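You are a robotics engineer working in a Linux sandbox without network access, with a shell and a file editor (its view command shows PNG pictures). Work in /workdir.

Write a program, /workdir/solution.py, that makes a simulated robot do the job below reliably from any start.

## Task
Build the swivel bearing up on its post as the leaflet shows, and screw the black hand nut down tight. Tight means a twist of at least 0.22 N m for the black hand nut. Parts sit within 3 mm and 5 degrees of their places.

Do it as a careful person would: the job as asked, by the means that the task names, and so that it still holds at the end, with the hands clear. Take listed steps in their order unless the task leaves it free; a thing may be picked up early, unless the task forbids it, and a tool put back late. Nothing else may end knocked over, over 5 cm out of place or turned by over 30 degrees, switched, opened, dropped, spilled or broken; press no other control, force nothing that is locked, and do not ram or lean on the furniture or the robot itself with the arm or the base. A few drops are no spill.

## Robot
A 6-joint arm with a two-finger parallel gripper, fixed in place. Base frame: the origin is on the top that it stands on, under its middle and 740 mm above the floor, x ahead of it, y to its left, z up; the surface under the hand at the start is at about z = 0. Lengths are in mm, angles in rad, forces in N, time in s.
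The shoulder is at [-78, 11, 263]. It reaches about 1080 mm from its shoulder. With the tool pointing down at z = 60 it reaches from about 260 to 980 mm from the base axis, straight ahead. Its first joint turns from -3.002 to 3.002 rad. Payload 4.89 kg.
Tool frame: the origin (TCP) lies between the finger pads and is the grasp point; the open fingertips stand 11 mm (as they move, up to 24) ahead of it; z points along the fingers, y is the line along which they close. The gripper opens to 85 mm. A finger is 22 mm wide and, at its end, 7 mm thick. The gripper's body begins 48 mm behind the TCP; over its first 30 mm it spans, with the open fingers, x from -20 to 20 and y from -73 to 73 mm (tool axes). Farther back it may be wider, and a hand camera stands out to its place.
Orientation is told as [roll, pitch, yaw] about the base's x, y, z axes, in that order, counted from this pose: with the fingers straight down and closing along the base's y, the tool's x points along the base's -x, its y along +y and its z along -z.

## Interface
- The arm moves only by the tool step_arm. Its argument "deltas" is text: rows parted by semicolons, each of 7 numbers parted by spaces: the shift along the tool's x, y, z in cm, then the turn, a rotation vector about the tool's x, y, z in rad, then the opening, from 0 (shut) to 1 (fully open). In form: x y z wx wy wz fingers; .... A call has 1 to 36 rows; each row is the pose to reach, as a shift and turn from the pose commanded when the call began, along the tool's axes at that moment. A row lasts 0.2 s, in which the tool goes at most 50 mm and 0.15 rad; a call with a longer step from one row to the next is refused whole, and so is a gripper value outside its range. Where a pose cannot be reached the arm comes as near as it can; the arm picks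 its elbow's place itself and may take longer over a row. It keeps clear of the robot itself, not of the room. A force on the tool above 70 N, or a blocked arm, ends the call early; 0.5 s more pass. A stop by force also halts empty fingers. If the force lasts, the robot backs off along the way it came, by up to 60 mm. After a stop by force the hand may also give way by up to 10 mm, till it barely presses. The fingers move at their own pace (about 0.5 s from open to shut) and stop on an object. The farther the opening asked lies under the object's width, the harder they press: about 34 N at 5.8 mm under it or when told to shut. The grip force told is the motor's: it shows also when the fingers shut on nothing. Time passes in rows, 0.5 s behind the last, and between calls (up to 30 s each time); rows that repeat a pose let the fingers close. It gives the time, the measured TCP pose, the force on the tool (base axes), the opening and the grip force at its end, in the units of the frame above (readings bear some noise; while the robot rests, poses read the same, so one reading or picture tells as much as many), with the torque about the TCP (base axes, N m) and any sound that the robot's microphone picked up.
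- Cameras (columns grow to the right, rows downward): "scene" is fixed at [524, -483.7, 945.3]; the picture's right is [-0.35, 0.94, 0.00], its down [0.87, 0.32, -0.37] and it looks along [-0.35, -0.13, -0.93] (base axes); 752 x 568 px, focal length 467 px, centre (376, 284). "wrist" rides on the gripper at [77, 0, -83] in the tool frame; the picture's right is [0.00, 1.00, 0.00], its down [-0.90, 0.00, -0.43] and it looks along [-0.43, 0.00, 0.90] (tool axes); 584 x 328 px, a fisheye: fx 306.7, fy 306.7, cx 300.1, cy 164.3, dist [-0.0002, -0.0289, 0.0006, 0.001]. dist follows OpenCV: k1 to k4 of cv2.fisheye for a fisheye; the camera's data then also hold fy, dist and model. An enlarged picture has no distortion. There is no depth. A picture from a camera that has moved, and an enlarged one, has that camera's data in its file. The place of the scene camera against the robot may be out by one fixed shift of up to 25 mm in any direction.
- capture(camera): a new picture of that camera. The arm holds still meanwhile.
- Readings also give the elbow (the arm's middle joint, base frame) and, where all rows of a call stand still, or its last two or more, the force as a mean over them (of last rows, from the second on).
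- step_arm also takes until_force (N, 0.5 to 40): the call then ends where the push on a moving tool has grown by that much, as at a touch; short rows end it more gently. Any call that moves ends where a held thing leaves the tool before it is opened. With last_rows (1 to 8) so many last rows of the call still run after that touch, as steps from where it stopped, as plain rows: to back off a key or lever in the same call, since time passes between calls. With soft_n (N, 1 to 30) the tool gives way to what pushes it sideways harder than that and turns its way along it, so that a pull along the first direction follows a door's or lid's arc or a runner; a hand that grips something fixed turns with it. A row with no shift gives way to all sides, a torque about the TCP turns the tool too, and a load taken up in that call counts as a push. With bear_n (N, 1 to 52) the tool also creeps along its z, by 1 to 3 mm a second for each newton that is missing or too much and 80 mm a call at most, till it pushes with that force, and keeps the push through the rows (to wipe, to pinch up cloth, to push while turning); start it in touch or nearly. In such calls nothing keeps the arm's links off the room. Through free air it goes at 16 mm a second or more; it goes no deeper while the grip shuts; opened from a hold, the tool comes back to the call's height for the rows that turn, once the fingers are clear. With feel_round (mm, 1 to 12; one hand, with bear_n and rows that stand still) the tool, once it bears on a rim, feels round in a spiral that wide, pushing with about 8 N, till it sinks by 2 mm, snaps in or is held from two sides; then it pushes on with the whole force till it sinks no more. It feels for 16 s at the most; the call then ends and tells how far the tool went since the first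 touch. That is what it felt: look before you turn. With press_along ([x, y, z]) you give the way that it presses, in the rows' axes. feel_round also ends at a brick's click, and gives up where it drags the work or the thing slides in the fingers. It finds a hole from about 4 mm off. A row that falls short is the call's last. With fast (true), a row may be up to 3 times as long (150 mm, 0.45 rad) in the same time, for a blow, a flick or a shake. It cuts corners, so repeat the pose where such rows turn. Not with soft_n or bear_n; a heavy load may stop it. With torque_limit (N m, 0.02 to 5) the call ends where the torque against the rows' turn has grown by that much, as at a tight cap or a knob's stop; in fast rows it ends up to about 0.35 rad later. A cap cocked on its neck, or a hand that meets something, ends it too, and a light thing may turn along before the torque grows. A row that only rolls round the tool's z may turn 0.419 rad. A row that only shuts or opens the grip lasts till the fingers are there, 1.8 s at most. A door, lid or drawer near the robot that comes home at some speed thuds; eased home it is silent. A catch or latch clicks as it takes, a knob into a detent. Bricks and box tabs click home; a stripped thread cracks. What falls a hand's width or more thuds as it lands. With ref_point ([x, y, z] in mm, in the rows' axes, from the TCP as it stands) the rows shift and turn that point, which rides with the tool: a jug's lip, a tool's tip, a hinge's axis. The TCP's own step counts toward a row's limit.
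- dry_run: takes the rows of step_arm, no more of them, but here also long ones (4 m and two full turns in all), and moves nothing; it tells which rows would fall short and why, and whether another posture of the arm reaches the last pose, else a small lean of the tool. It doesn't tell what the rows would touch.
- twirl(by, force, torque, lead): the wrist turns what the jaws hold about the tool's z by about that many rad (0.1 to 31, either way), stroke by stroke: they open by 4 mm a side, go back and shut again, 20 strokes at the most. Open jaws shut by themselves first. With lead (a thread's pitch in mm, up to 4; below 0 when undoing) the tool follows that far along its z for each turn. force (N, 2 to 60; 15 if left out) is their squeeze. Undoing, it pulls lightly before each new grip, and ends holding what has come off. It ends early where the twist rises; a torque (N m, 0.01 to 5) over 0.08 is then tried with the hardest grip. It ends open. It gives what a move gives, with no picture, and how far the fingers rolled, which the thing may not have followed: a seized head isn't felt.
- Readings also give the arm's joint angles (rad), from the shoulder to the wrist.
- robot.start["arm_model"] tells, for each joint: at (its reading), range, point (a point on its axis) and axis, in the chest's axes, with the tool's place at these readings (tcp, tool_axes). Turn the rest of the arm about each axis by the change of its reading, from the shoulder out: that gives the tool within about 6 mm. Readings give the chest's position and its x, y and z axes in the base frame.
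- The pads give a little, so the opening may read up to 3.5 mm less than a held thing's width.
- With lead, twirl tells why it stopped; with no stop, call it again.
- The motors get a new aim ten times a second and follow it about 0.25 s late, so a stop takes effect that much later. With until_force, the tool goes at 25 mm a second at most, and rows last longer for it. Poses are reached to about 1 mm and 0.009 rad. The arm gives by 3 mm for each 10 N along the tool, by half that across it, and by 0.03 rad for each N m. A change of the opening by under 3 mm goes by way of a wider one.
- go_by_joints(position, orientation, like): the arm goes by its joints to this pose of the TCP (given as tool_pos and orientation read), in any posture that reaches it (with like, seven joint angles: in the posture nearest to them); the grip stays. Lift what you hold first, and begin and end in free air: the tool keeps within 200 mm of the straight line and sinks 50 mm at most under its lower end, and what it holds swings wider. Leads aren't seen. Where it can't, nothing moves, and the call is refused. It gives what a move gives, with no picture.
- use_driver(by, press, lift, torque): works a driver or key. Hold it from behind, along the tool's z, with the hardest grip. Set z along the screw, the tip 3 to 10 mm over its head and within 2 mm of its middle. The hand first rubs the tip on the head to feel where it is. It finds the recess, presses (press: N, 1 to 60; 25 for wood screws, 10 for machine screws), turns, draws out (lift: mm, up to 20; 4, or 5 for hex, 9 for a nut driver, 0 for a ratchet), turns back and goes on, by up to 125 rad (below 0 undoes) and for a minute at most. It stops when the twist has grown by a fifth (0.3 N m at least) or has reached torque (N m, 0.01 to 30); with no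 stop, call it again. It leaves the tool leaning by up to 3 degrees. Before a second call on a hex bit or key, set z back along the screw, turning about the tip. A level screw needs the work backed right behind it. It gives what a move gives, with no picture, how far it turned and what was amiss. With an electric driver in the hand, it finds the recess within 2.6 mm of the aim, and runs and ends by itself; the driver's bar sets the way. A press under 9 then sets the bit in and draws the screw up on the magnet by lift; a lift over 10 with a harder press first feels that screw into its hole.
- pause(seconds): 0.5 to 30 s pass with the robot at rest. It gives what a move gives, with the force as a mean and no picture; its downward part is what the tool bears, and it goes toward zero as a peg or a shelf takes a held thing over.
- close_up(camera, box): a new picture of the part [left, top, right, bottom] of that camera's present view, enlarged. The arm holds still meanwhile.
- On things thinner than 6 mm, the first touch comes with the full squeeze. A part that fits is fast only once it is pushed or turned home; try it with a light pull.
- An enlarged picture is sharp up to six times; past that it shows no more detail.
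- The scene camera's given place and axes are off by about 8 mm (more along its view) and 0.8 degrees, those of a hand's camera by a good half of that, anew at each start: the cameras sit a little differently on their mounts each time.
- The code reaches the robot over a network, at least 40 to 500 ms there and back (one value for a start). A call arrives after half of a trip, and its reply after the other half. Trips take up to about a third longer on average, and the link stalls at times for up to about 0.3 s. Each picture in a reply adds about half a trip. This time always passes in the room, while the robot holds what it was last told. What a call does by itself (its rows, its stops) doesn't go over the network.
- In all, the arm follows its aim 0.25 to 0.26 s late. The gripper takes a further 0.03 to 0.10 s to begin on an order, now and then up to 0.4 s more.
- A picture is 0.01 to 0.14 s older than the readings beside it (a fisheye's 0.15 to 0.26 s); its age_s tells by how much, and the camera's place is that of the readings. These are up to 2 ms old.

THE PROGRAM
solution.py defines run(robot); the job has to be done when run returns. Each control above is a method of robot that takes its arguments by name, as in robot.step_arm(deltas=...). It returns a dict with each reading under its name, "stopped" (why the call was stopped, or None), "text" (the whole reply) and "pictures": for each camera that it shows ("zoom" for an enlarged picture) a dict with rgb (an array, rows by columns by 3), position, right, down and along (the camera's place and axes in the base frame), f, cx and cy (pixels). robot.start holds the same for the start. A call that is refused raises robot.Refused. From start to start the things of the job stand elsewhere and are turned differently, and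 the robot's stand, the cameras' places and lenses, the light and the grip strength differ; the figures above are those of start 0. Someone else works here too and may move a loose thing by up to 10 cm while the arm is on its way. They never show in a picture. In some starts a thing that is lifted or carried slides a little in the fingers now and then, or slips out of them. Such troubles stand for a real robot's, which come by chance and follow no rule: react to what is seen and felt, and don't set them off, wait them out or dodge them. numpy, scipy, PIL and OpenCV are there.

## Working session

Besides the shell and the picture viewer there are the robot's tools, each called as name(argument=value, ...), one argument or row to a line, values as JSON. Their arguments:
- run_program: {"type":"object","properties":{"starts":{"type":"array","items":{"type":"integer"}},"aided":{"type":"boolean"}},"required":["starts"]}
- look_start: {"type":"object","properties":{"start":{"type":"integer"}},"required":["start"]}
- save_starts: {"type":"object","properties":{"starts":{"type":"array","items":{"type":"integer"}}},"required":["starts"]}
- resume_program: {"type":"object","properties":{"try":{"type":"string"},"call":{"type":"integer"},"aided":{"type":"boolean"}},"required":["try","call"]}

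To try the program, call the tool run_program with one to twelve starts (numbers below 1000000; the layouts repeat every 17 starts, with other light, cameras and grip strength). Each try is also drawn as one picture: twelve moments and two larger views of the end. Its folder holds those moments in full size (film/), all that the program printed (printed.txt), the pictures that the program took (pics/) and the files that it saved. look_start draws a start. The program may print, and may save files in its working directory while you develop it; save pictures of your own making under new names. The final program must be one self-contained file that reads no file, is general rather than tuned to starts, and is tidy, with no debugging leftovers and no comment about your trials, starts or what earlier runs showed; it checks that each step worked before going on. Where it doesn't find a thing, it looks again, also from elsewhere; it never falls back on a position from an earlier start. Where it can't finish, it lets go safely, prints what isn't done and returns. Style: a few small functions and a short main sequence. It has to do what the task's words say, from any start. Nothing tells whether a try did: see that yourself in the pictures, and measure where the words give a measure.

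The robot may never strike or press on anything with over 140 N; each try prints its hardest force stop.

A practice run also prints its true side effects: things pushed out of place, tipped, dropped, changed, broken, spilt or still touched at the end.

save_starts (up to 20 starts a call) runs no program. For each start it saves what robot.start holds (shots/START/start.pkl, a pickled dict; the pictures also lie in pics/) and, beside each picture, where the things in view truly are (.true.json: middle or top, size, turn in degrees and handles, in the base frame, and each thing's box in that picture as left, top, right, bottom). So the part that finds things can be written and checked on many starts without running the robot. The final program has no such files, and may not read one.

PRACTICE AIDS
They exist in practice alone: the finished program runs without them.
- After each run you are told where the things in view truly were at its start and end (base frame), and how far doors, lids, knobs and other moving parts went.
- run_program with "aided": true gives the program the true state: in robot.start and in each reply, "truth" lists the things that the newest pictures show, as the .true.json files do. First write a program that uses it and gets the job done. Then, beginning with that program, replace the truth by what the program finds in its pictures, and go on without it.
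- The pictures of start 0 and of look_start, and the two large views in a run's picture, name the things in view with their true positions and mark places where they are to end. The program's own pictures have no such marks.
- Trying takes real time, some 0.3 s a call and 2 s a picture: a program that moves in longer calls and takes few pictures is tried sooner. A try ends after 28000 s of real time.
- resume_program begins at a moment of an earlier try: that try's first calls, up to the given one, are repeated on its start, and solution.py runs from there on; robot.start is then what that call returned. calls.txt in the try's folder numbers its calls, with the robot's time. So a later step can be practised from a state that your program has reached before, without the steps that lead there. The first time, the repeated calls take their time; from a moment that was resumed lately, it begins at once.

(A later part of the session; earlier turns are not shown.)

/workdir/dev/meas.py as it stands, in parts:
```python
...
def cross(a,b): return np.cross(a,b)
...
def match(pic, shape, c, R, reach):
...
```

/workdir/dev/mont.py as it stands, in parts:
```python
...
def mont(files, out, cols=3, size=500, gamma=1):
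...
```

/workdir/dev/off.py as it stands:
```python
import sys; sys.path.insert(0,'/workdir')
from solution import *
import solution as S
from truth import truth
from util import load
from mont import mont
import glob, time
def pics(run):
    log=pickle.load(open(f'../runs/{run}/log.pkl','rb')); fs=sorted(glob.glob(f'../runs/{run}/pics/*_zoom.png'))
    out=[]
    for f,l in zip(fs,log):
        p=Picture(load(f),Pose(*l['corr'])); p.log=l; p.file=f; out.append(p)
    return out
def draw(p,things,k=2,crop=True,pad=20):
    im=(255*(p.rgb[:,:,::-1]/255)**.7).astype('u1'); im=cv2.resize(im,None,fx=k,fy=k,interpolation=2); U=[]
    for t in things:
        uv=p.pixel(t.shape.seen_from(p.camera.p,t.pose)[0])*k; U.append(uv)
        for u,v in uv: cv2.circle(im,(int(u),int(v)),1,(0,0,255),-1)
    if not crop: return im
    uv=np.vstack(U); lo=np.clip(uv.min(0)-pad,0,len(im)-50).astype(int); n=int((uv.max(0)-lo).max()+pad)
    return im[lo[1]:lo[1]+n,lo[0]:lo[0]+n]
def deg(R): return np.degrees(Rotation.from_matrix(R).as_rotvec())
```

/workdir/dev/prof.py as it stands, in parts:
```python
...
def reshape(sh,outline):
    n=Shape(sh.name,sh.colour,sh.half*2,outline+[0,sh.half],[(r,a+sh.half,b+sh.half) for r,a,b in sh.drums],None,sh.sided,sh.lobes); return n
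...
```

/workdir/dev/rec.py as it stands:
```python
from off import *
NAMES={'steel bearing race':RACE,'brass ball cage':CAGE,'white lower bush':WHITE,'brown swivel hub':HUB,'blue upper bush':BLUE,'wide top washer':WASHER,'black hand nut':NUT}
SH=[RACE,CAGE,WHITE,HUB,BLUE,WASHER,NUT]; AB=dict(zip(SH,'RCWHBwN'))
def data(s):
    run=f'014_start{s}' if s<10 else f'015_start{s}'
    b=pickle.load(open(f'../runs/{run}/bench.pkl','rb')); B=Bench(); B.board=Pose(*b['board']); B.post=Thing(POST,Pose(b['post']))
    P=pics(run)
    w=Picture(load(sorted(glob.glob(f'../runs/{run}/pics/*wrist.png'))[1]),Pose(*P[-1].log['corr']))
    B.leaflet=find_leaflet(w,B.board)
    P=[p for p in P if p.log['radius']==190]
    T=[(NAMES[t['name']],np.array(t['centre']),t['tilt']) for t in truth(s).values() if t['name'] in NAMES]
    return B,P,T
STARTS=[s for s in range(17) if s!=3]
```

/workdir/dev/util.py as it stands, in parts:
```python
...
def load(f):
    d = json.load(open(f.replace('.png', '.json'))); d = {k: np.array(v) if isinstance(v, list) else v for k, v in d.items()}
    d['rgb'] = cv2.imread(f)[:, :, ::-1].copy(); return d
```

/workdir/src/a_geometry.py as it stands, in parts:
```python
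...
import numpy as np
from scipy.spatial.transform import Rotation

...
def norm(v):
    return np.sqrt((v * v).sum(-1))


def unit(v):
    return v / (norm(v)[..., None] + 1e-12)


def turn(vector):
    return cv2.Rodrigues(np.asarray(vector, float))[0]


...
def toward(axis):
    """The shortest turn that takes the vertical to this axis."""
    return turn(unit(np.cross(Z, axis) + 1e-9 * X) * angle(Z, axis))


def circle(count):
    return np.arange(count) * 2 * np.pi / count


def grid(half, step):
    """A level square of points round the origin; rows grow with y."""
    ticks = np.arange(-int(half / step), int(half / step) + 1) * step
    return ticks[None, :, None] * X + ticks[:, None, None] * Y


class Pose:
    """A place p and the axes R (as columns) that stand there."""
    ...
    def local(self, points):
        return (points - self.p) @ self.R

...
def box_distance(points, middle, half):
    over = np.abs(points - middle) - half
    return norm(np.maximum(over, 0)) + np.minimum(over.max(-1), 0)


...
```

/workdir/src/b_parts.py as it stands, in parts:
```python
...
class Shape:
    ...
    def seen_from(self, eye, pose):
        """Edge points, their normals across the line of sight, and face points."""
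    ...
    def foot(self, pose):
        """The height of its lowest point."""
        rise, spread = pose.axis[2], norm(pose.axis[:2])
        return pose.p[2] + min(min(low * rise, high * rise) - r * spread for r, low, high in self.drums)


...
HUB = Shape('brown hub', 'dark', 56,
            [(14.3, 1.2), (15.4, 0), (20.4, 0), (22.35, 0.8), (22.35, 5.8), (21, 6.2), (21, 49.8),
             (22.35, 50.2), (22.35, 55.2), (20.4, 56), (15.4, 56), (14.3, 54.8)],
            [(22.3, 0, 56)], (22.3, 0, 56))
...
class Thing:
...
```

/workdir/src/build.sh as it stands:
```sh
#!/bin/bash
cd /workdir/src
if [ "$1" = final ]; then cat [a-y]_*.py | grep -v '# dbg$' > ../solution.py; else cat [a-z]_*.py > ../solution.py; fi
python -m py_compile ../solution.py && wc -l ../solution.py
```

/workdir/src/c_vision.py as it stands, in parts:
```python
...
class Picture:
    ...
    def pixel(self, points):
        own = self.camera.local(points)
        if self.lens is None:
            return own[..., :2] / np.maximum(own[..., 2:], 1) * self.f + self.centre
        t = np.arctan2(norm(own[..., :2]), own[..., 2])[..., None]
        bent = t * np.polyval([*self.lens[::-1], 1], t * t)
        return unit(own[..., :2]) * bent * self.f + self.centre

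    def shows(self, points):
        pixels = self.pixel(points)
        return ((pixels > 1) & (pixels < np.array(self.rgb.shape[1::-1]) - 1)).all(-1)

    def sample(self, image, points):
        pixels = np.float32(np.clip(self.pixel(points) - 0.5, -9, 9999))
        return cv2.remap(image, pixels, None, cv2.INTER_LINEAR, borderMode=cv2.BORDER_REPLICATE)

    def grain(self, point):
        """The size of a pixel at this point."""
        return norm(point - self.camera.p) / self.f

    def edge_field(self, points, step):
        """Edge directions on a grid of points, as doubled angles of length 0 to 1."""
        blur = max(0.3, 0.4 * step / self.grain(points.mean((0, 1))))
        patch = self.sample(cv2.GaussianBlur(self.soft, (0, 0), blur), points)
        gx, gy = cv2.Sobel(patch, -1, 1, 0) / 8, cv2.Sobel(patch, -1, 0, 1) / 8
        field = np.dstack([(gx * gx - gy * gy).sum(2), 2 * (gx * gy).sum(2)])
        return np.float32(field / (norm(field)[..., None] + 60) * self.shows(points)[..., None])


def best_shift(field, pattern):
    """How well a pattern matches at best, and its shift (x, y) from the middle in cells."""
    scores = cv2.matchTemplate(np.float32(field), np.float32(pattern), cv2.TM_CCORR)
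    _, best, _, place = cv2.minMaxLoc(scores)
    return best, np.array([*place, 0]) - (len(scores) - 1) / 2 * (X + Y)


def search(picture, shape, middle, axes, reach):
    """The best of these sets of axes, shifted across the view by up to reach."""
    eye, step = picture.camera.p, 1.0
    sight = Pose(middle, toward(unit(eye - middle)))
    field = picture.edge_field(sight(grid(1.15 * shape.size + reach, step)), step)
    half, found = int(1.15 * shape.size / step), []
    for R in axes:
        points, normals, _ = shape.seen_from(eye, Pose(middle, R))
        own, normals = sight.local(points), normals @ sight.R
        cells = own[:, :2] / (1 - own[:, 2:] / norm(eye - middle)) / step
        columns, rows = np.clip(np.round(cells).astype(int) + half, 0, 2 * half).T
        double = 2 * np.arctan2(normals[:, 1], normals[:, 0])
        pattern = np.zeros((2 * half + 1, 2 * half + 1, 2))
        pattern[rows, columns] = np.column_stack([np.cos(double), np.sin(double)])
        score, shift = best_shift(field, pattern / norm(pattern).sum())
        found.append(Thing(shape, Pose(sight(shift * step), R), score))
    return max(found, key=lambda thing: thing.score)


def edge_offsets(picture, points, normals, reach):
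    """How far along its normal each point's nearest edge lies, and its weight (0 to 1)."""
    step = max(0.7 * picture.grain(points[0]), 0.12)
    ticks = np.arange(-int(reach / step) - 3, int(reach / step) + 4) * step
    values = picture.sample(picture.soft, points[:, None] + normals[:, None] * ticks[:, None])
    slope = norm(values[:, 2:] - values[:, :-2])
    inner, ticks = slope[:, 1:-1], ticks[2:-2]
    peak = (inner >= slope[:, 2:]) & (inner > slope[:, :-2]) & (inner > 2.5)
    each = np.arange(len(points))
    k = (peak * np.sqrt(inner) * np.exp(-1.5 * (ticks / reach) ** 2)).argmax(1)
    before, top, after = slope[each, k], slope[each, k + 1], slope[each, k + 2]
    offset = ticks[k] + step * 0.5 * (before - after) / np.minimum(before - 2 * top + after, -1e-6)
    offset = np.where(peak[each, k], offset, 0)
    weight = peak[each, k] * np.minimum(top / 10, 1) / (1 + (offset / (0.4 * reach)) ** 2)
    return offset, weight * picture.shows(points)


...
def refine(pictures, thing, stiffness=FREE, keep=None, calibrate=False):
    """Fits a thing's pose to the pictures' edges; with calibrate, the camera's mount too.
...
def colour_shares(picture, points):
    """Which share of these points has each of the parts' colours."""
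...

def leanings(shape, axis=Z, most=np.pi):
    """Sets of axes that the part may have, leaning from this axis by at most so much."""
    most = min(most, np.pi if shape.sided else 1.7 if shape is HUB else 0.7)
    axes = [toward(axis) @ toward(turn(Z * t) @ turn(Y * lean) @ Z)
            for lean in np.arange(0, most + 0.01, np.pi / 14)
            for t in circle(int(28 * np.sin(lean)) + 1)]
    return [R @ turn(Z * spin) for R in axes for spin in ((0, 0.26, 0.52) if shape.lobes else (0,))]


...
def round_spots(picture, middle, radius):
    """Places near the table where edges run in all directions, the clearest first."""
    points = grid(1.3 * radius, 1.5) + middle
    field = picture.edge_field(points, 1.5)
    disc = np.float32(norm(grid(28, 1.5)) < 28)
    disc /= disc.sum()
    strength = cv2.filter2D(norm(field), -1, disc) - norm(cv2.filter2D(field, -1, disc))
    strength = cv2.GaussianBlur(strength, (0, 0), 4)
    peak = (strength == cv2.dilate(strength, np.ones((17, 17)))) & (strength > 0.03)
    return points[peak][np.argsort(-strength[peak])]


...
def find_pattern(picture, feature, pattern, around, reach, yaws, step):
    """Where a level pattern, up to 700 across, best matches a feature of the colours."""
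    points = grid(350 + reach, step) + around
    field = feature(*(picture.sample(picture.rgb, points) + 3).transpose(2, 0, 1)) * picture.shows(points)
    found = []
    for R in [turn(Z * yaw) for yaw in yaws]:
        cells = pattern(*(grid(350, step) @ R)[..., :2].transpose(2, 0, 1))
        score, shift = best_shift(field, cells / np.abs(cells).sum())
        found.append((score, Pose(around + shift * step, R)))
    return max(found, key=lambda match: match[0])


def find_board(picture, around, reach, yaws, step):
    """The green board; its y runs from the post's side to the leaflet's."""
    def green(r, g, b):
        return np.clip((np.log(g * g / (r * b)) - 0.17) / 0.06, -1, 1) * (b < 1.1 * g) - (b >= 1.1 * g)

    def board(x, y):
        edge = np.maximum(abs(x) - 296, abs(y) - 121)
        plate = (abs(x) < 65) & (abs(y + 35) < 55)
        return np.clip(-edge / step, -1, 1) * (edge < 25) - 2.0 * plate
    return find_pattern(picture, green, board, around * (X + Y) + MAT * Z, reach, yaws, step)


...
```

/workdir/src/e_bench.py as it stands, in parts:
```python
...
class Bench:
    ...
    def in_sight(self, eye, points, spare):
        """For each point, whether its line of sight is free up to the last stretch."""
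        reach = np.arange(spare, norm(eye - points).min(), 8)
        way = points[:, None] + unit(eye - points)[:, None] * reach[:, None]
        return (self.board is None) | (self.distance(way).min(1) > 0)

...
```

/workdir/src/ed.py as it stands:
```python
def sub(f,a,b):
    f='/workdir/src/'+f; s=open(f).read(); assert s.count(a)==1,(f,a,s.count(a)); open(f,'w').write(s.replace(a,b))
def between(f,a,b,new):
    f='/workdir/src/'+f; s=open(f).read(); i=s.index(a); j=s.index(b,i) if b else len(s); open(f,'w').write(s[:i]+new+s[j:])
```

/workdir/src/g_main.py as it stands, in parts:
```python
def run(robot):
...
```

```bash
cd /workdir/dev; cat > t.py <<'EOF'
from rec import *
ims=[]
for s,k in [(0,'031'),(9,'039'),(10,'044'),(16,'032'),(2,'028'),(2,'024'),(10,'024'),(15,'036')]:
    B,P,T=data(s)
    for p in P:
        if p.file[-12:-9]!=k: continue
        sp=round_spots(p,p.log['point'],190)
        ok=B.in_sight(p.camera.p,sp,25)
        im=draw(p,[],1,False)
        for q,o in zip(sp,ok): cv2.circle(im,tuple(int(v) for v in p.pixel(q)),8,(0,0,255) if o else (255,0,0),2)
        for sh,c,tl in T: cv2.circle(im,tuple(int(v) for v in p.pixel(c)),3,(0,255,0),2)
        ims.append(im)
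mont(ims,'/workdir/pics/m.png',4,480)
EOF
python3 t.py
```

```text
(no output)
```

View /workdir/pics/m.png

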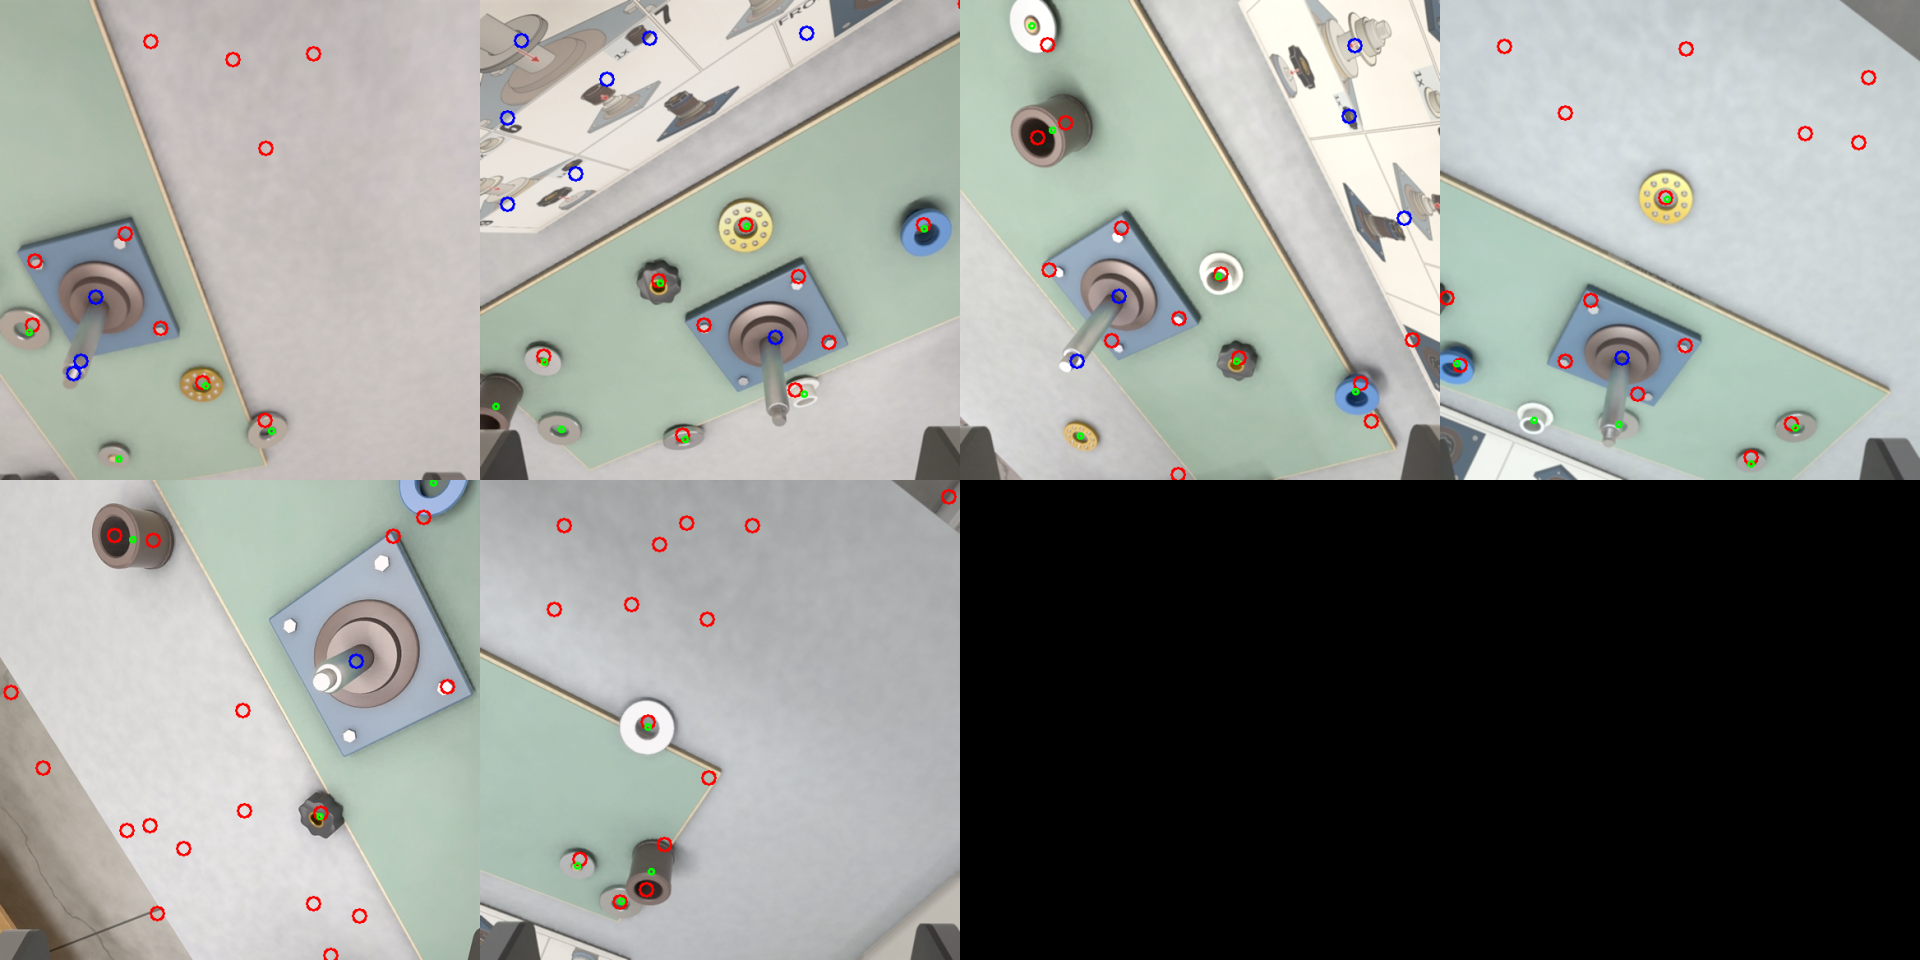

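```bash
cd /workdir/dev; cat > t.py <<'EOF'
from rec import *
import multiprocessing as mp
def spots(picture, middle, radius):
    points = grid(1.3 * radius, 1.5) + middle
    field = picture.edge_field(points, 1.5)
    disc = np.float32(norm(grid(28, 1.5)) < 28)
    disc /= disc.sum()
    strength = cv2.filter2D(norm(field), -1, disc) - norm(cv2.filter2D(field, -1, disc))
    strength = cv2.GaussianBlur(strength, (0, 0), 4)
    peak = (strength == cv2.dilate(strength, np.ones((17, 17)))) & (strength > 0.03)
    return points[peak],strength[peak]
def job(s):
    cv2.setNumThreads(1)
    B,P,T=data(s); out=[]
    for ip,p in enumerate(P):
        sp,st=spots(p,p.log['point'],190)
        ok=B.in_sight(p.camera.p,sp,25)
        for q,v in zip(sp[ok],st[ok]):
            d=[norm(p.pixel(q)-p.pixel(c))*p.grain(c) for _,c,_ in T]; i=int(np.argmin(d))
            tr=i if d[i]<30 else None
            onplate=box_distance(B.board.local(q),(0,-35,0),(67,57,50))<5
            res=[]
            if (tr is not None or v>0.06) and not (onplate and tr is None):
                sight=(p.camera.p-q)/(p.camera.p-q)[2]
                for sh in SH:
                    t=search(p,sh,q+sight*(min(sh.half,22)+9-q[2]),leanings(sh,Z,0.7 if sh is not HUB else 2),24)
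                    r=refine([p],t); res.append((t.score,t.pose.p,t.pose.R,r.score,r.pose.p,r.pose.R))
            out.append(dict(s=s,ip=ip,spot=q,strength=v,true=tr,plate=onplate,res=res))
    return out
t0=time.time()
with mp.Pool(2) as pool: R=sum(pool.map(job,STARTS),[])
pickle.dump(R,open('spots.pkl','wb')); print(time.time()-t0)
print('true',np.percentile([r['strength'] for r in R if r['true'] is not None],[0,1,3,10,50]).round(3))
print('false',np.percentile([r['strength'] for r in R if r['true'] is None and not r['plate']],[30,50,70,80,90,100]).round(3),sum(r['true'] is None and not r['plate'] for r in R))
EOF
OMP_NUM_THREADS=1 OPENBLAS_NUM_THREADS=1 python3 t.py
```

```text
Still running in the background as job /tmp/bash_jobs.1000/cd8319eeb07c (pid 3162).
```

```bash
sleep 30; cat /tmp/bash_jobs.1000/cd8319eeb07c/stdout; ps aux | grep python | head; nproc; uptime
```

```text
agent     3188  0.0  0.0   4320  2644 ?        S    19:03   0:00 grep python
2
 19:03:24 up  1:30,  0 users,  load average: 2.00, 1.84, 1.26
```

```bash
cd /workdir/dev; cat > t2.py <<'EOF'
from rec import *
import cProfile,pstats
cv2.setNumThreads(1)
B,P,T=data(1); p=P[4]
def f():
    for sh,c,tl in T[1:4]:
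        for s2 in SH:
            t=search(p,s2,c,leanings(s2,Z,0.7 if s2 is not HUB else 2),24); refine([p],t)
f()
cProfile.run('f()','/tmp/pr'); pstats.Stats('/tmp/pr').sort_stats('cumtime').print_stats(14)
EOF
OMP_NUM_THREADS=1 OPENBLAS_NUM_THREADS=1 python3 t2.py | cut -c1-150; cat /tmp/bash_jobs.1000/cd8319eeb07c/stdout
```

```text
Mon Dec 21 19:04:38 2026    /tmp/pr

         549013 function calls in 28.884 seconds

   Ordered by: cumulative time
   List reduced from 159 to 14 due to restriction <14>

   ncalls  tottime  percall  cumtime  percall filename:lineno(function)
        1    0.000    0.000   28.884   28.884 {built-in method builtins.exec}
        1    0.000    0.000   28.883   28.883 <string>:1(<module>)
        1    0.004    0.004   28.883   28.883 /workdir/dev/t2.py:5(f)
       21    0.386    0.018   26.933    1.283 /workdir/solution.py:260(search)
     1368    0.172    0.000   24.290    0.018 /workdir/solution.py:253(best_shift)
     1368   23.988    0.018   23.988    0.018 {matchTemplate}
     1578    0.251    0.000    1.462    0.001 /workdir/solution.py:152(seen_from)
       21    0.108    0.005    1.161    0.055 /workdir/solution.py:342(leanings)
     2289    0.041    0.000    0.797    0.000 /workdir/solution.py:41(toward)
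       21    0.052    0.002    0.786    0.037 /workdir/solution.py:300(refine)
     7692    0.049    0.000    0.631    0.000 /workdir/solution.py:31(turn)
    11004    0.140    0.000    0.615    0.000 /workdir/solution.py:23(norm)
     7692    0.569    0.000    0.569    0.000 {Rodrigues}
```

```bash
kill -- -$(cat /tmp/bash_jobs.1000/cd8319eeb07c/pid); cd /workdir/src; python3 - <<'EOF'
from ed import *
sub('a_geometry.py','from scipy.spatial','from scipy import fft\nfrom scipy.spatial')
between('c_vision.py','    def edge_field','def edge_offsets','''    def edge_field(self, points, step):
        """Edge directions on a grid of points, as complex doubled angles of length 0 to 1."""
        blur = max(0.3, 0.4 * step / self.grain(points.mean((0, 1))))
        patch = self.sample(cv2.GaussianBlur(self.soft, (0, 0), blur), points)
        field = ((cv2.Sobel(patch, -1, 1, 0) + 1j * cv2.Sobel(patch, -1, 0, 1)) ** 2).sum(2) / 64
        return field / (abs(field) + 60) * self.shows(points)


def best_match(field, pattern_for, options):
    """The best score of any option's pattern, its shift from the field's middle in cells, and that option."""
    size = [fft.next_fast_len(len(field))] * 2
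    spectrum, found = fft.fft2(np.complex64(field), size), []
    for option in options:
        pattern = np.complex64(pattern_for(option))
        span = len(field) - len(pattern) + 1
        scores = fft.ifft2(spectrum * fft.fft2(pattern, size).conj()).real[:span, :span]
        row, column = divmod(scores.argmax(), span)
        found.append((scores.max() / abs(pattern).sum(), (column * X + row * Y) - (span // 2) * (X + Y), option))
    return max(found, key=lambda match: match[0])


def search(picture, shape, middle, axes, reach):
    """The best of these sets of axes, shifted across the view by up to reach."""
    eye, half = picture.camera.p, int(1.15 * shape.size)
    sight = Pose(middle, toward(unit(eye - middle)))

    def outline(R):
        points, normals, _ = shape.seen_from(eye, Pose(middle, R))
        own, normals = sight.local(points), normals @ sight.R
        cells = own[:, :2] / (1 - own[:, 2:] / norm(eye - middle))
        columns, rows = np.clip(np.round(cells).astype(int) + half, 0, 2 * half).T
        pattern = np.zeros((2 * half + 1, 2 * half + 1), complex)
        pattern[rows, columns] = (normals[:, 0] + 1j * normals[:, 1]) ** 2
        return pattern
    score, shift, R = best_match(picture.edge_field(sight(grid(half + reach, 1)), 1), outline, axes)
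    return Thing(shape, Pose(sight(shift), R), score)


''')
between('c_vision.py','    found = []\n    for R in [turn(Z * yaw)','def find_board','''    score, shift, R = best_match(field, lambda R: pattern(*(grid(350, step) @ R)[..., :2].transpose(2, 0, 1)),
                                 [turn(Z * yaw) for yaw in yaws])
    return score, Pose(around + shift * step, R)


''')
sub('c_vision.py','''    strength = cv2.filter2D(norm(field), -1, disc) - norm(cv2.filter2D(field, -1, disc))''','''    total, *parts = (cv2.filter2D(part, -1, disc) for part in (abs(field), field.real, field.imag))
    strength = total - np.hypot(*parts)''')
sub('c_vision.py','def leanings(shape, axis=Z, most=np.pi):','def leanings(shape, axis=Z, most=np.pi):')
EOF
./build.sh; cd ../dev;  OMP_NUM_THREADS=1 OPENBLAS_NUM_THREADS=1 python3 t2.py | cut -c1-150
```

```text
791 ../solution.py
Mon Dec 21 19:05:10 2026    /tmp/pr

         642748 function calls in 2.858 seconds

   Ordered by: cumulative time
   List reduced from 176 to 14 due to restriction <14>

   ncalls  tottime  percall  cumtime  percall filename:lineno(function)
        1    0.000    0.000    2.858    2.858 {built-in method builtins.exec}
        1    0.000    0.000    2.858    2.858 <string>:1(<module>)
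        1    0.001    0.001    2.858    2.858 /workdir/dev/t2.py:5(f)
       21    0.002    0.000    1.829    0.087 /workdir/solution.py:266(search)
       21    0.096    0.005    1.692    0.081 /workdir/solution.py:253(best_match)
     1368    0.108    0.000    0.857    0.001 /workdir/solution.py:271(outline)
     1578    0.125    0.000    0.736    0.000 /workdir/solution.py:153(seen_from)
       21    0.050    0.002    0.589    0.028 /workdir/solution.py:346(leanings)
       21    0.024    0.001    0.438    0.021 /workdir/solution.py:304(refine)
     2757    0.433    0.000    0.433    0.000 {built-in method scipy.fft._pocketfft.pypocketfft.c2c}
```

```bash
cd /workdir/src; python3 - <<'EOF'
from ed import *
between('c_vision.py','def leanings','def locate','''@lru_cache(maxsize=None)
def leanings(shape, most=np.pi):
    """Sets of axes that the part may have, leaning by at most so much."""
    most = min(most, np.pi if shape.sided else 1.7)
    axes = [toward(turn(Z * t) @ turn(Y * lean) @ Z)
            for lean in np.arange(0, most + 0.01, np.pi / 14)
            for t in circle(int(28 * np.sin(lean)) + 1)]
    return np.array([R @ turn(Z * spin) for R in axes for spin in ((0, 0.26, 0.52) if shape.lobes else (0,))])


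''')
EOF
./build.sh; cd ../dev; sed -i 's/leanings(sh,Z,/leanings(sh,/' t.py; python3 - <<'EOF'
s=open('t.py').read()
s=s.replace("    strength = cv2.filter2D(norm(field), -1, disc) - norm(cv2.filter2D(field, -1, disc))","    total, *parts = (cv2.filter2D(part, -1, disc) for part in (abs(field), field.real, field.imag))\n    strength = total - np.hypot(*parts)")
open('t.py','w').write(s)
EOF
OMP_NUM_THREADS=1 OPENBLAS_NUM_THREADS=1 python3 t.py
```

```text
792 ../solution.py
249.10677886009216
true [0.033 0.062 0.092 0.214 0.454]
false [0.045 0.092 0.173 0.211 0.251 0.407] 516
```

```bash
cd /workdir/dev; cat > t2.py <<'EOF'
from rec import *
R=pickle.load(open('spots.pkl','rb'))
def oriented(p,sh,pose):
    pts,n,faces=sh.seen_from(p.camera.p,pose)
    off,w=edge_offsets(p,pts,n,1.2)
    q=pts+n*off[:,None]; t=unit(np.cross(n,p.camera.p-pts)); g=p.grain(pose.p)*0.8
    v=p.sample(p.soft,q[:,None]+g*np.stack([n,-n,t,-t],1))
    a,b=norm(v[:,0]-v[:,1])**2,norm(v[:,2]-v[:,3])**2
    al=(a-b)/(a+b+1e-6)
    return w.mean(),(w*al).mean(),(w*np.clip(2*al-1,-1,1)).mean(),(w*np.clip(al,0,1)**3).mean()
def beads(p,pose):
    t=circle(60); top=4*np.sign(pose.local(p.camera.p)[2])
    ring=pose(np.column_stack([17.3*np.cos(t),17.3*np.sin(t),top+0*t]))
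    v=p.sample(p.soft,ring[None])[0]
    return norm(np.abs(np.exp(10j*t)@v))/60
out=[]
for s in STARTS:
    B,P,T=data(s)
    for r in R:
        if r['s']!=s or not r['res']: continue
        p=P[r['ip']]; F=[]
        for sh,(s0,p0,R0,s1,p1,R1) in zip(SH,r['res']):
            pose=Pose(p1,R1); faces=sh.seen_from(p.camera.p,pose)[2]
            F.append(dict(s0=s0,sc=oriented(p,sh,pose),foot=sh.foot(pose),col=colour_shares(p,faces),rgb=np.median(p.sample(p.rgb,faces[None])[0],0),beads=beads(p,pose),p=p1,R=R1))
        out.append(dict(r,F=F,T=T[r['true']] if r['true'] is not None else None,tsh=SH.index(T[r['true']][0]) if r['true'] is not None else None,file=p.file,
           full=r['true'] is not None and p.shows(T[r['true']][1]+grid(25,25).reshape(-1,3)).all()))
        out[-1]['T']=out[-1]['T'] and out[-1]['T'][1:]
pickle.dump(out,open('feat.pkl','wb'))
EOF
OMP_NUM_THREADS=1 OPENBLAS_NUM_THREADS=1 python3 t2.py; cat > t3.py <<'EOF'
import pickle,numpy as np
np.set_printoptions(precision=2,suppress=True,linewidth=200)
O=pickle.load(open('feat.pkl','rb')); N='RCWHBwN'
for k in (-1,0,1,2,3):
  print('score',k)
  g=lambda f:(f['s0'] if k<0 else f['sc'][k])*(-12<f['foot']<32)
  for i in range(7):
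    A=np.array([[g(f) for f in o['F']] for o in O if o['tsh']==i and o['full']])
    Fa=np.array([g(o['F'][i]) for o in O if o['tsh'] is None])
    print(N[i],len(A),'own',np.percentile(A[:,i],[0,10,50]),'others max',A.max(0),'false',np.percentile(Fa,[90,99,100]))
for i in range(7):
    A=[o for o in O if o['tsh']==i and o['full']]
    print(N[i],'beads(C fit)',np.percentile([o['F'][1]['beads'] for o in A],[0,10,50,90,100]),'err',np.percentile([o['F'][i]['p']-o['T'][0] for o in A],[10,50,90],axis=0).T.ravel())
EOF
python3 t3.py
```

```text
score -1
R 67 own [0.48 0.57 0.68] others max [0.96 0.98 0.61 0.56 0.81 0.64 0.5 ] false [0.33 0.46 0.49]
C 29 own [0.6  0.68 0.92] others max [0.93 0.99 0.63 0.55 0.82 0.62 0.55] false [0.34 0.47 0.5 ]
W 31 own [0.   0.57 0.78] others max [0.6  0.65 0.84 0.54 0.73 0.73 0.62] false [0.31 0.4  0.47]
H 43 own [0.   0.49 0.65] others max [0.63 0.62 0.65 0.77 0.65 0.62 0.54] false [0.38 0.46 0.69]
B 26 own [0.77 0.81 0.86] others max [0.71 0.73 0.68 0.65 0.9  0.69 0.65] false [0.36 0.43 0.52]
w 28 own [0.6  0.64 0.95] others max [0.51 0.56 0.57 0.51 0.67 0.97 0.73] false [0.48 0.58 0.61]
N 24 own [0.67 0.72 0.78] others max [0.57 0.62 0.54 0.49 0.68 0.68 0.87] false [0.32 0.45 0.49]
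score 0
R 67 own [0.37 0.48 0.58] others max [0.68 0.78 0.4  0.41 0.4  0.43 0.46] false [0.25 0.35 0.37]
C 29 own [0.42 0.54 0.72] others max [0.67 0.79 0.41 0.54 0.47 0.52 0.44] false [0.29 0.52 0.54]
W 31 own [0.   0.49 0.63] others max [0.38 0.43 0.7  0.48 0.51 0.6  0.45] false [0.27 0.42 0.48]
H 43 own [0.   0.35 0.47] others max [0.47 0.49 0.37 0.6  0.4  0.43 0.38] false [0.34 0.46 0.48]
B 26 own [0.56 0.57 0.63] others max [0.42 0.46 0.42 0.36 0.73 0.44 0.39] false [0.28 0.36 0.37]
w 28 own [0.57 0.63 0.75] others max [0.34 0.37 0.34 0.23 0.37 0.77 0.4 ] false [0.37 0.66 0.67]
N 24 own [0.53 0.57 0.69] others max [0.34 0.32 0.38 0.36 0.43 0.53 0.78] false [0.48 0.53 0.57]
score 1
R 67 own [0.33 0.44 0.56] others max [0.66 0.78 0.32 0.41 0.38 0.34 0.33] false [0.2  0.31 0.32]
C 29 own [0.35 0.48 0.7 ] others max [0.66 0.78 0.28 0.47 0.47 0.41 0.33] false [0.24 0.5  0.51]
W 31 own [0.   0.44 0.61] others max [0.37 0.38 0.68 0.41 0.44 0.54 0.36] false [0.2  0.39 0.45]
H 43 own [0.   0.32 0.45] others max [0.46 0.48 0.35 0.57 0.36 0.38 0.28] false [0.29 0.42 0.43]
B 26 own [0.55 0.56 0.61] others max [0.37 0.44 0.41 0.34 0.69 0.4  0.3 ] false [0.24 0.31 0.34]
w 28 own [0.52 0.59 0.74] others max [0.31 0.35 0.31 0.21 0.34 0.77 0.33] false [0.3  0.64 0.65]
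N 24 own [0.46 0.51 0.67] others max [0.24 0.21 0.28 0.26 0.35 0.4  0.75] false [0.44 0.5  0.55]
score 2
R 67 own [0.27 0.4  0.54] others max [0.65 0.77 0.28 0.4  0.37 0.28 0.27] false [0.16 0.29 0.3 ]
C 29 own [0.3  0.44 0.69] others max [0.64 0.78 0.2  0.45 0.47 0.32 0.24] false [0.18 0.48 0.49]
W 31 own [0.   0.4  0.59] others max [0.36 0.37 0.66 0.36 0.41 0.5  0.28] false [0.15 0.35 0.42]
H 43 own [0.   0.28 0.42] others max [0.45 0.47 0.33 0.55 0.33 0.37 0.22] false [0.26 0.39 0.41]
B 26 own [0.54 0.55 0.59] others max [0.34 0.41 0.39 0.32 0.66 0.36 0.23] false [0.2  0.27 0.33]
w 28 own [0.48 0.55 0.74] others max [0.28 0.32 0.29 0.2  0.33 0.77 0.26] false [0.26 0.64 0.65]
N 24 own [0.37 0.46 0.64] others max [0.17 0.15 0.23 0.19 0.27 0.31 0.74] false [0.41 0.48 0.54]
score 3
R 67 own [0.28 0.41 0.53] others max [0.65 0.77 0.3  0.4  0.37 0.32 0.3 ] false [0.18 0.3  0.31]
C 29 own [0.32 0.43 0.68] others max [0.63 0.77 0.24 0.45 0.47 0.36 0.27] false [0.2  0.48 0.5 ]
W 31 own [0.   0.41 0.58] others max [0.35 0.36 0.66 0.37 0.4  0.51 0.28] false [0.18 0.36 0.43]
H 43 own [0.   0.28 0.42] others max [0.44 0.46 0.32 0.54 0.33 0.36 0.24] false [0.28 0.41 0.43]
B 26 own [0.53 0.54 0.59] others max [0.34 0.4  0.39 0.31 0.66 0.36 0.25] false [0.22 0.28 0.33]
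w 28 own [0.48 0.55 0.73] others max [0.28 0.32 0.29 0.19 0.33 0.76 0.26] false [0.27 0.63 0.64]
N 24 own [0.39 0.46 0.63] others max [0.18 0.17 0.23 0.2  0.27 0.32 0.73] false [0.42 0.48 0.54]
R beads(C fit) [0.01 0.04 0.07 0.15 2.  ] err [-5.08 -0.63  3.77 -5.24 -0.7   2.54 -8.97 -1.17  9.07]
C beads(C fit) [ 2.83 14.36 22.41 29.33 36.58] err [ -3.16  -0.58   2.23  -3.74  -0.5    1.8  -10.09  -3.54   3.38]
W beads(C fit) [0.03 0.63 1.33 2.77 3.82] err [-2.48 -0.08  1.44 -3.59  0.47  4.78 -9.97 -3.9  -1.04]
H beads(C fit) [0.05 0.11 0.49 0.98 1.28] err [-5.19 -1.37  4.84 -8.78 -1.55 12.44 -8.83  2.05  8.46]
B beads(C fit) [0.03 0.06 0.09 0.13 2.65] err [-1.64 -0.43  1.47 -2.13 -0.49  1.92 -8.81 -2.06  0.72]
w beads(C fit) [0.17 0.31 0.91 1.42 2.23] err [  0.7    2.36  12.16  -7.47   0.48   4.9  -15.44  -8.37  -6.07]
N beads(C fit) [0.09 0.55 1.47 2.86 4.98] err [-2.7  -0.54  0.9  -4.91 -2.07  0.87 -3.86  2.49  6.48]
```

```bash
cd /workdir/dev; cat > t3.py <<'EOF'
from rec import *
np.set_printoptions(precision=2,suppress=True,linewidth=200)
O=pickle.load(open('feat.pkl','rb')); N='RCWHBwN'
for i in range(7):
    A=[o['F'][i] for o in O if o['tsh']==i and o['full'] and o['F'][i]['sc'][1]>0.3]
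    print(N[i],{c:np.percentile([f['col'][c] for f in A],[0,5,50,95,100]).round(2).tolist() for c in ('blue','brass','dark')})
    print('   r/b',np.percentile([(f['rgb'][0]+3)/(f['rgb'][2]+3) for f in A],[0,5,50,95,100]),'r/g',np.percentile([(f['rgb'][0]+3)/(f['rgb'][1]+3) for f in A],[0,5,50,95,100]),'sum',np.percentile([f['rgb'].mean() for f in A],[0,5,50,95,100]))
ims=[]
def gate(i,f):
    c=f['col']
    return (-15<f['foot']<32)*[f['beads']<6 and c['blue']<.35,f['beads']>6,c['blue']<.35 and c['dark']<.6,c['dark']>.35,c['blue']>.35,c['blue']<.35,c['dark']>.35][i]
cache={}
for o in O:
    g=np.array([f['sc'][1]*gate(i,f) for i,f in enumerate(o['F'])]); b=g.argmax()
    bad=(o['tsh'] is None and g[b]>.4) or (o['tsh'] is not None and (b!=o['tsh'] and g[b]>.36 or o['full'] and g[b]<.36))
    if bad:
        if o['s'] not in cache: cache[o['s']]=data(o['s'])[1]
        p=cache[o['s']][o['ip']]; f=o['F'][b]
        im=cv2.resize(draw(p,[Thing(SH[b],Pose(f['p'],f['R']))],2,True,60),(240,240))
        cv2.putText(im,f"{o['s']} {N[b]} {g[b]:.2f} z{f['foot']:.0f}"+(f" t:{N[o['tsh']]} {o['F'][o['tsh']]['sc'][1]:.2f} z{o['F'][o['tsh']]['foot']:.0f}" if o['tsh'] is not None else ''),(2,14),0,.45,(255,0,0),1); ims.append(im)
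print(len(ims)); mont(ims,'/workdir/pics/m.png',8,240)
EOF
python3 t3.py
```

```text
R {'blue': [0.0, 0.0, 0.0, 0.0, 0.0], 'brass': [0.0, 0.0, 0.0, 0.0, 0.0], 'dark': [0.0, 0.21, 0.41, 0.94, 1.0]}
   r/b [0.91 0.95 1.11 1.22 1.25] r/g [0.95 0.97 1.03 1.11 1.13] sum [ 96.91 106.15 139.51 242.66 254.26]
C {'blue': [0.0, 0.0, 0.0, 0.0, 0.0], 'brass': [0.0, 0.0, 0.46, 0.72, 0.76], 'dark': [0.02, 0.02, 0.14, 0.39, 0.5]}
   r/b [1.2  1.28 1.91 2.75 2.98] r/g [1.02 1.04 1.14 1.34 1.39] sum [ 60.05  71.85 108.   163.26 167.99]
W {'blue': [0.0, 0.0, 0.0, 0.0, 0.0], 'brass': [0.0, 0.0, 0.0, 0.0, 0.0], 'dark': [0.0, 0.0, 0.11, 0.23, 0.32]}
   r/b [0.95 1.   1.09 1.17 1.21] r/g [0.96 0.98 1.01 1.08 1.08] sum [154.78 163.23 208.58 244.56 246.62]
H {'blue': [0.0, 0.0, 0.0, 0.0, 0.0], 'brass': [0.0, 0.0, 0.0, 0.01, 0.01], 'dark': [0.22, 0.32, 0.97, 1.0, 1.0]}
   r/b [0.97 1.   1.22 1.37 1.37] r/g [0.91 1.01 1.1  1.21 1.22] sum [ 52.61  57.25  81.87 134.32 160.86]
B {'blue': [0.84, 0.88, 0.93, 1.0, 1.0], 'brass': [0.0, 0.0, 0.0, 0.0, 0.0], 'dark': [0.0, 0.0, 0.04, 0.08, 0.08]}
   r/b [0.33 0.36 0.41 0.53 0.55] r/g [0.56 0.58 0.63 0.74 0.77] sum [ 79.88  91.71 134.38 159.55 162.93]
w {'blue': [0.0, 0.0, 0.0, 0.0, 0.0], 'brass': [0.0, 0.0, 0.0, 0.0, 0.0], 'dark': [0.0, 0.0, 0.0, 0.0, 0.0]}
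   r/b [0.87 0.91 1.   1.12 1.15] r/g [0.94 0.95 1.   1.06 1.08] sum [131.77 139.03 190.39 246.38 254.76]
N {'blue': [0.0, 0.0, 0.0, 0.0, 0.0], 'brass': [0.05, 0.05, 0.09, 0.15, 0.17], 'dark': [0.5, 0.76, 0.91, 0.95, 0.95]}
   r/b [0.88 0.92 1.01 1.15 1.31] r/g [0.95 0.95 1.01 1.09 1.1 ] sum [35.14 42.65 64.99 83.23 94.69]
82
```

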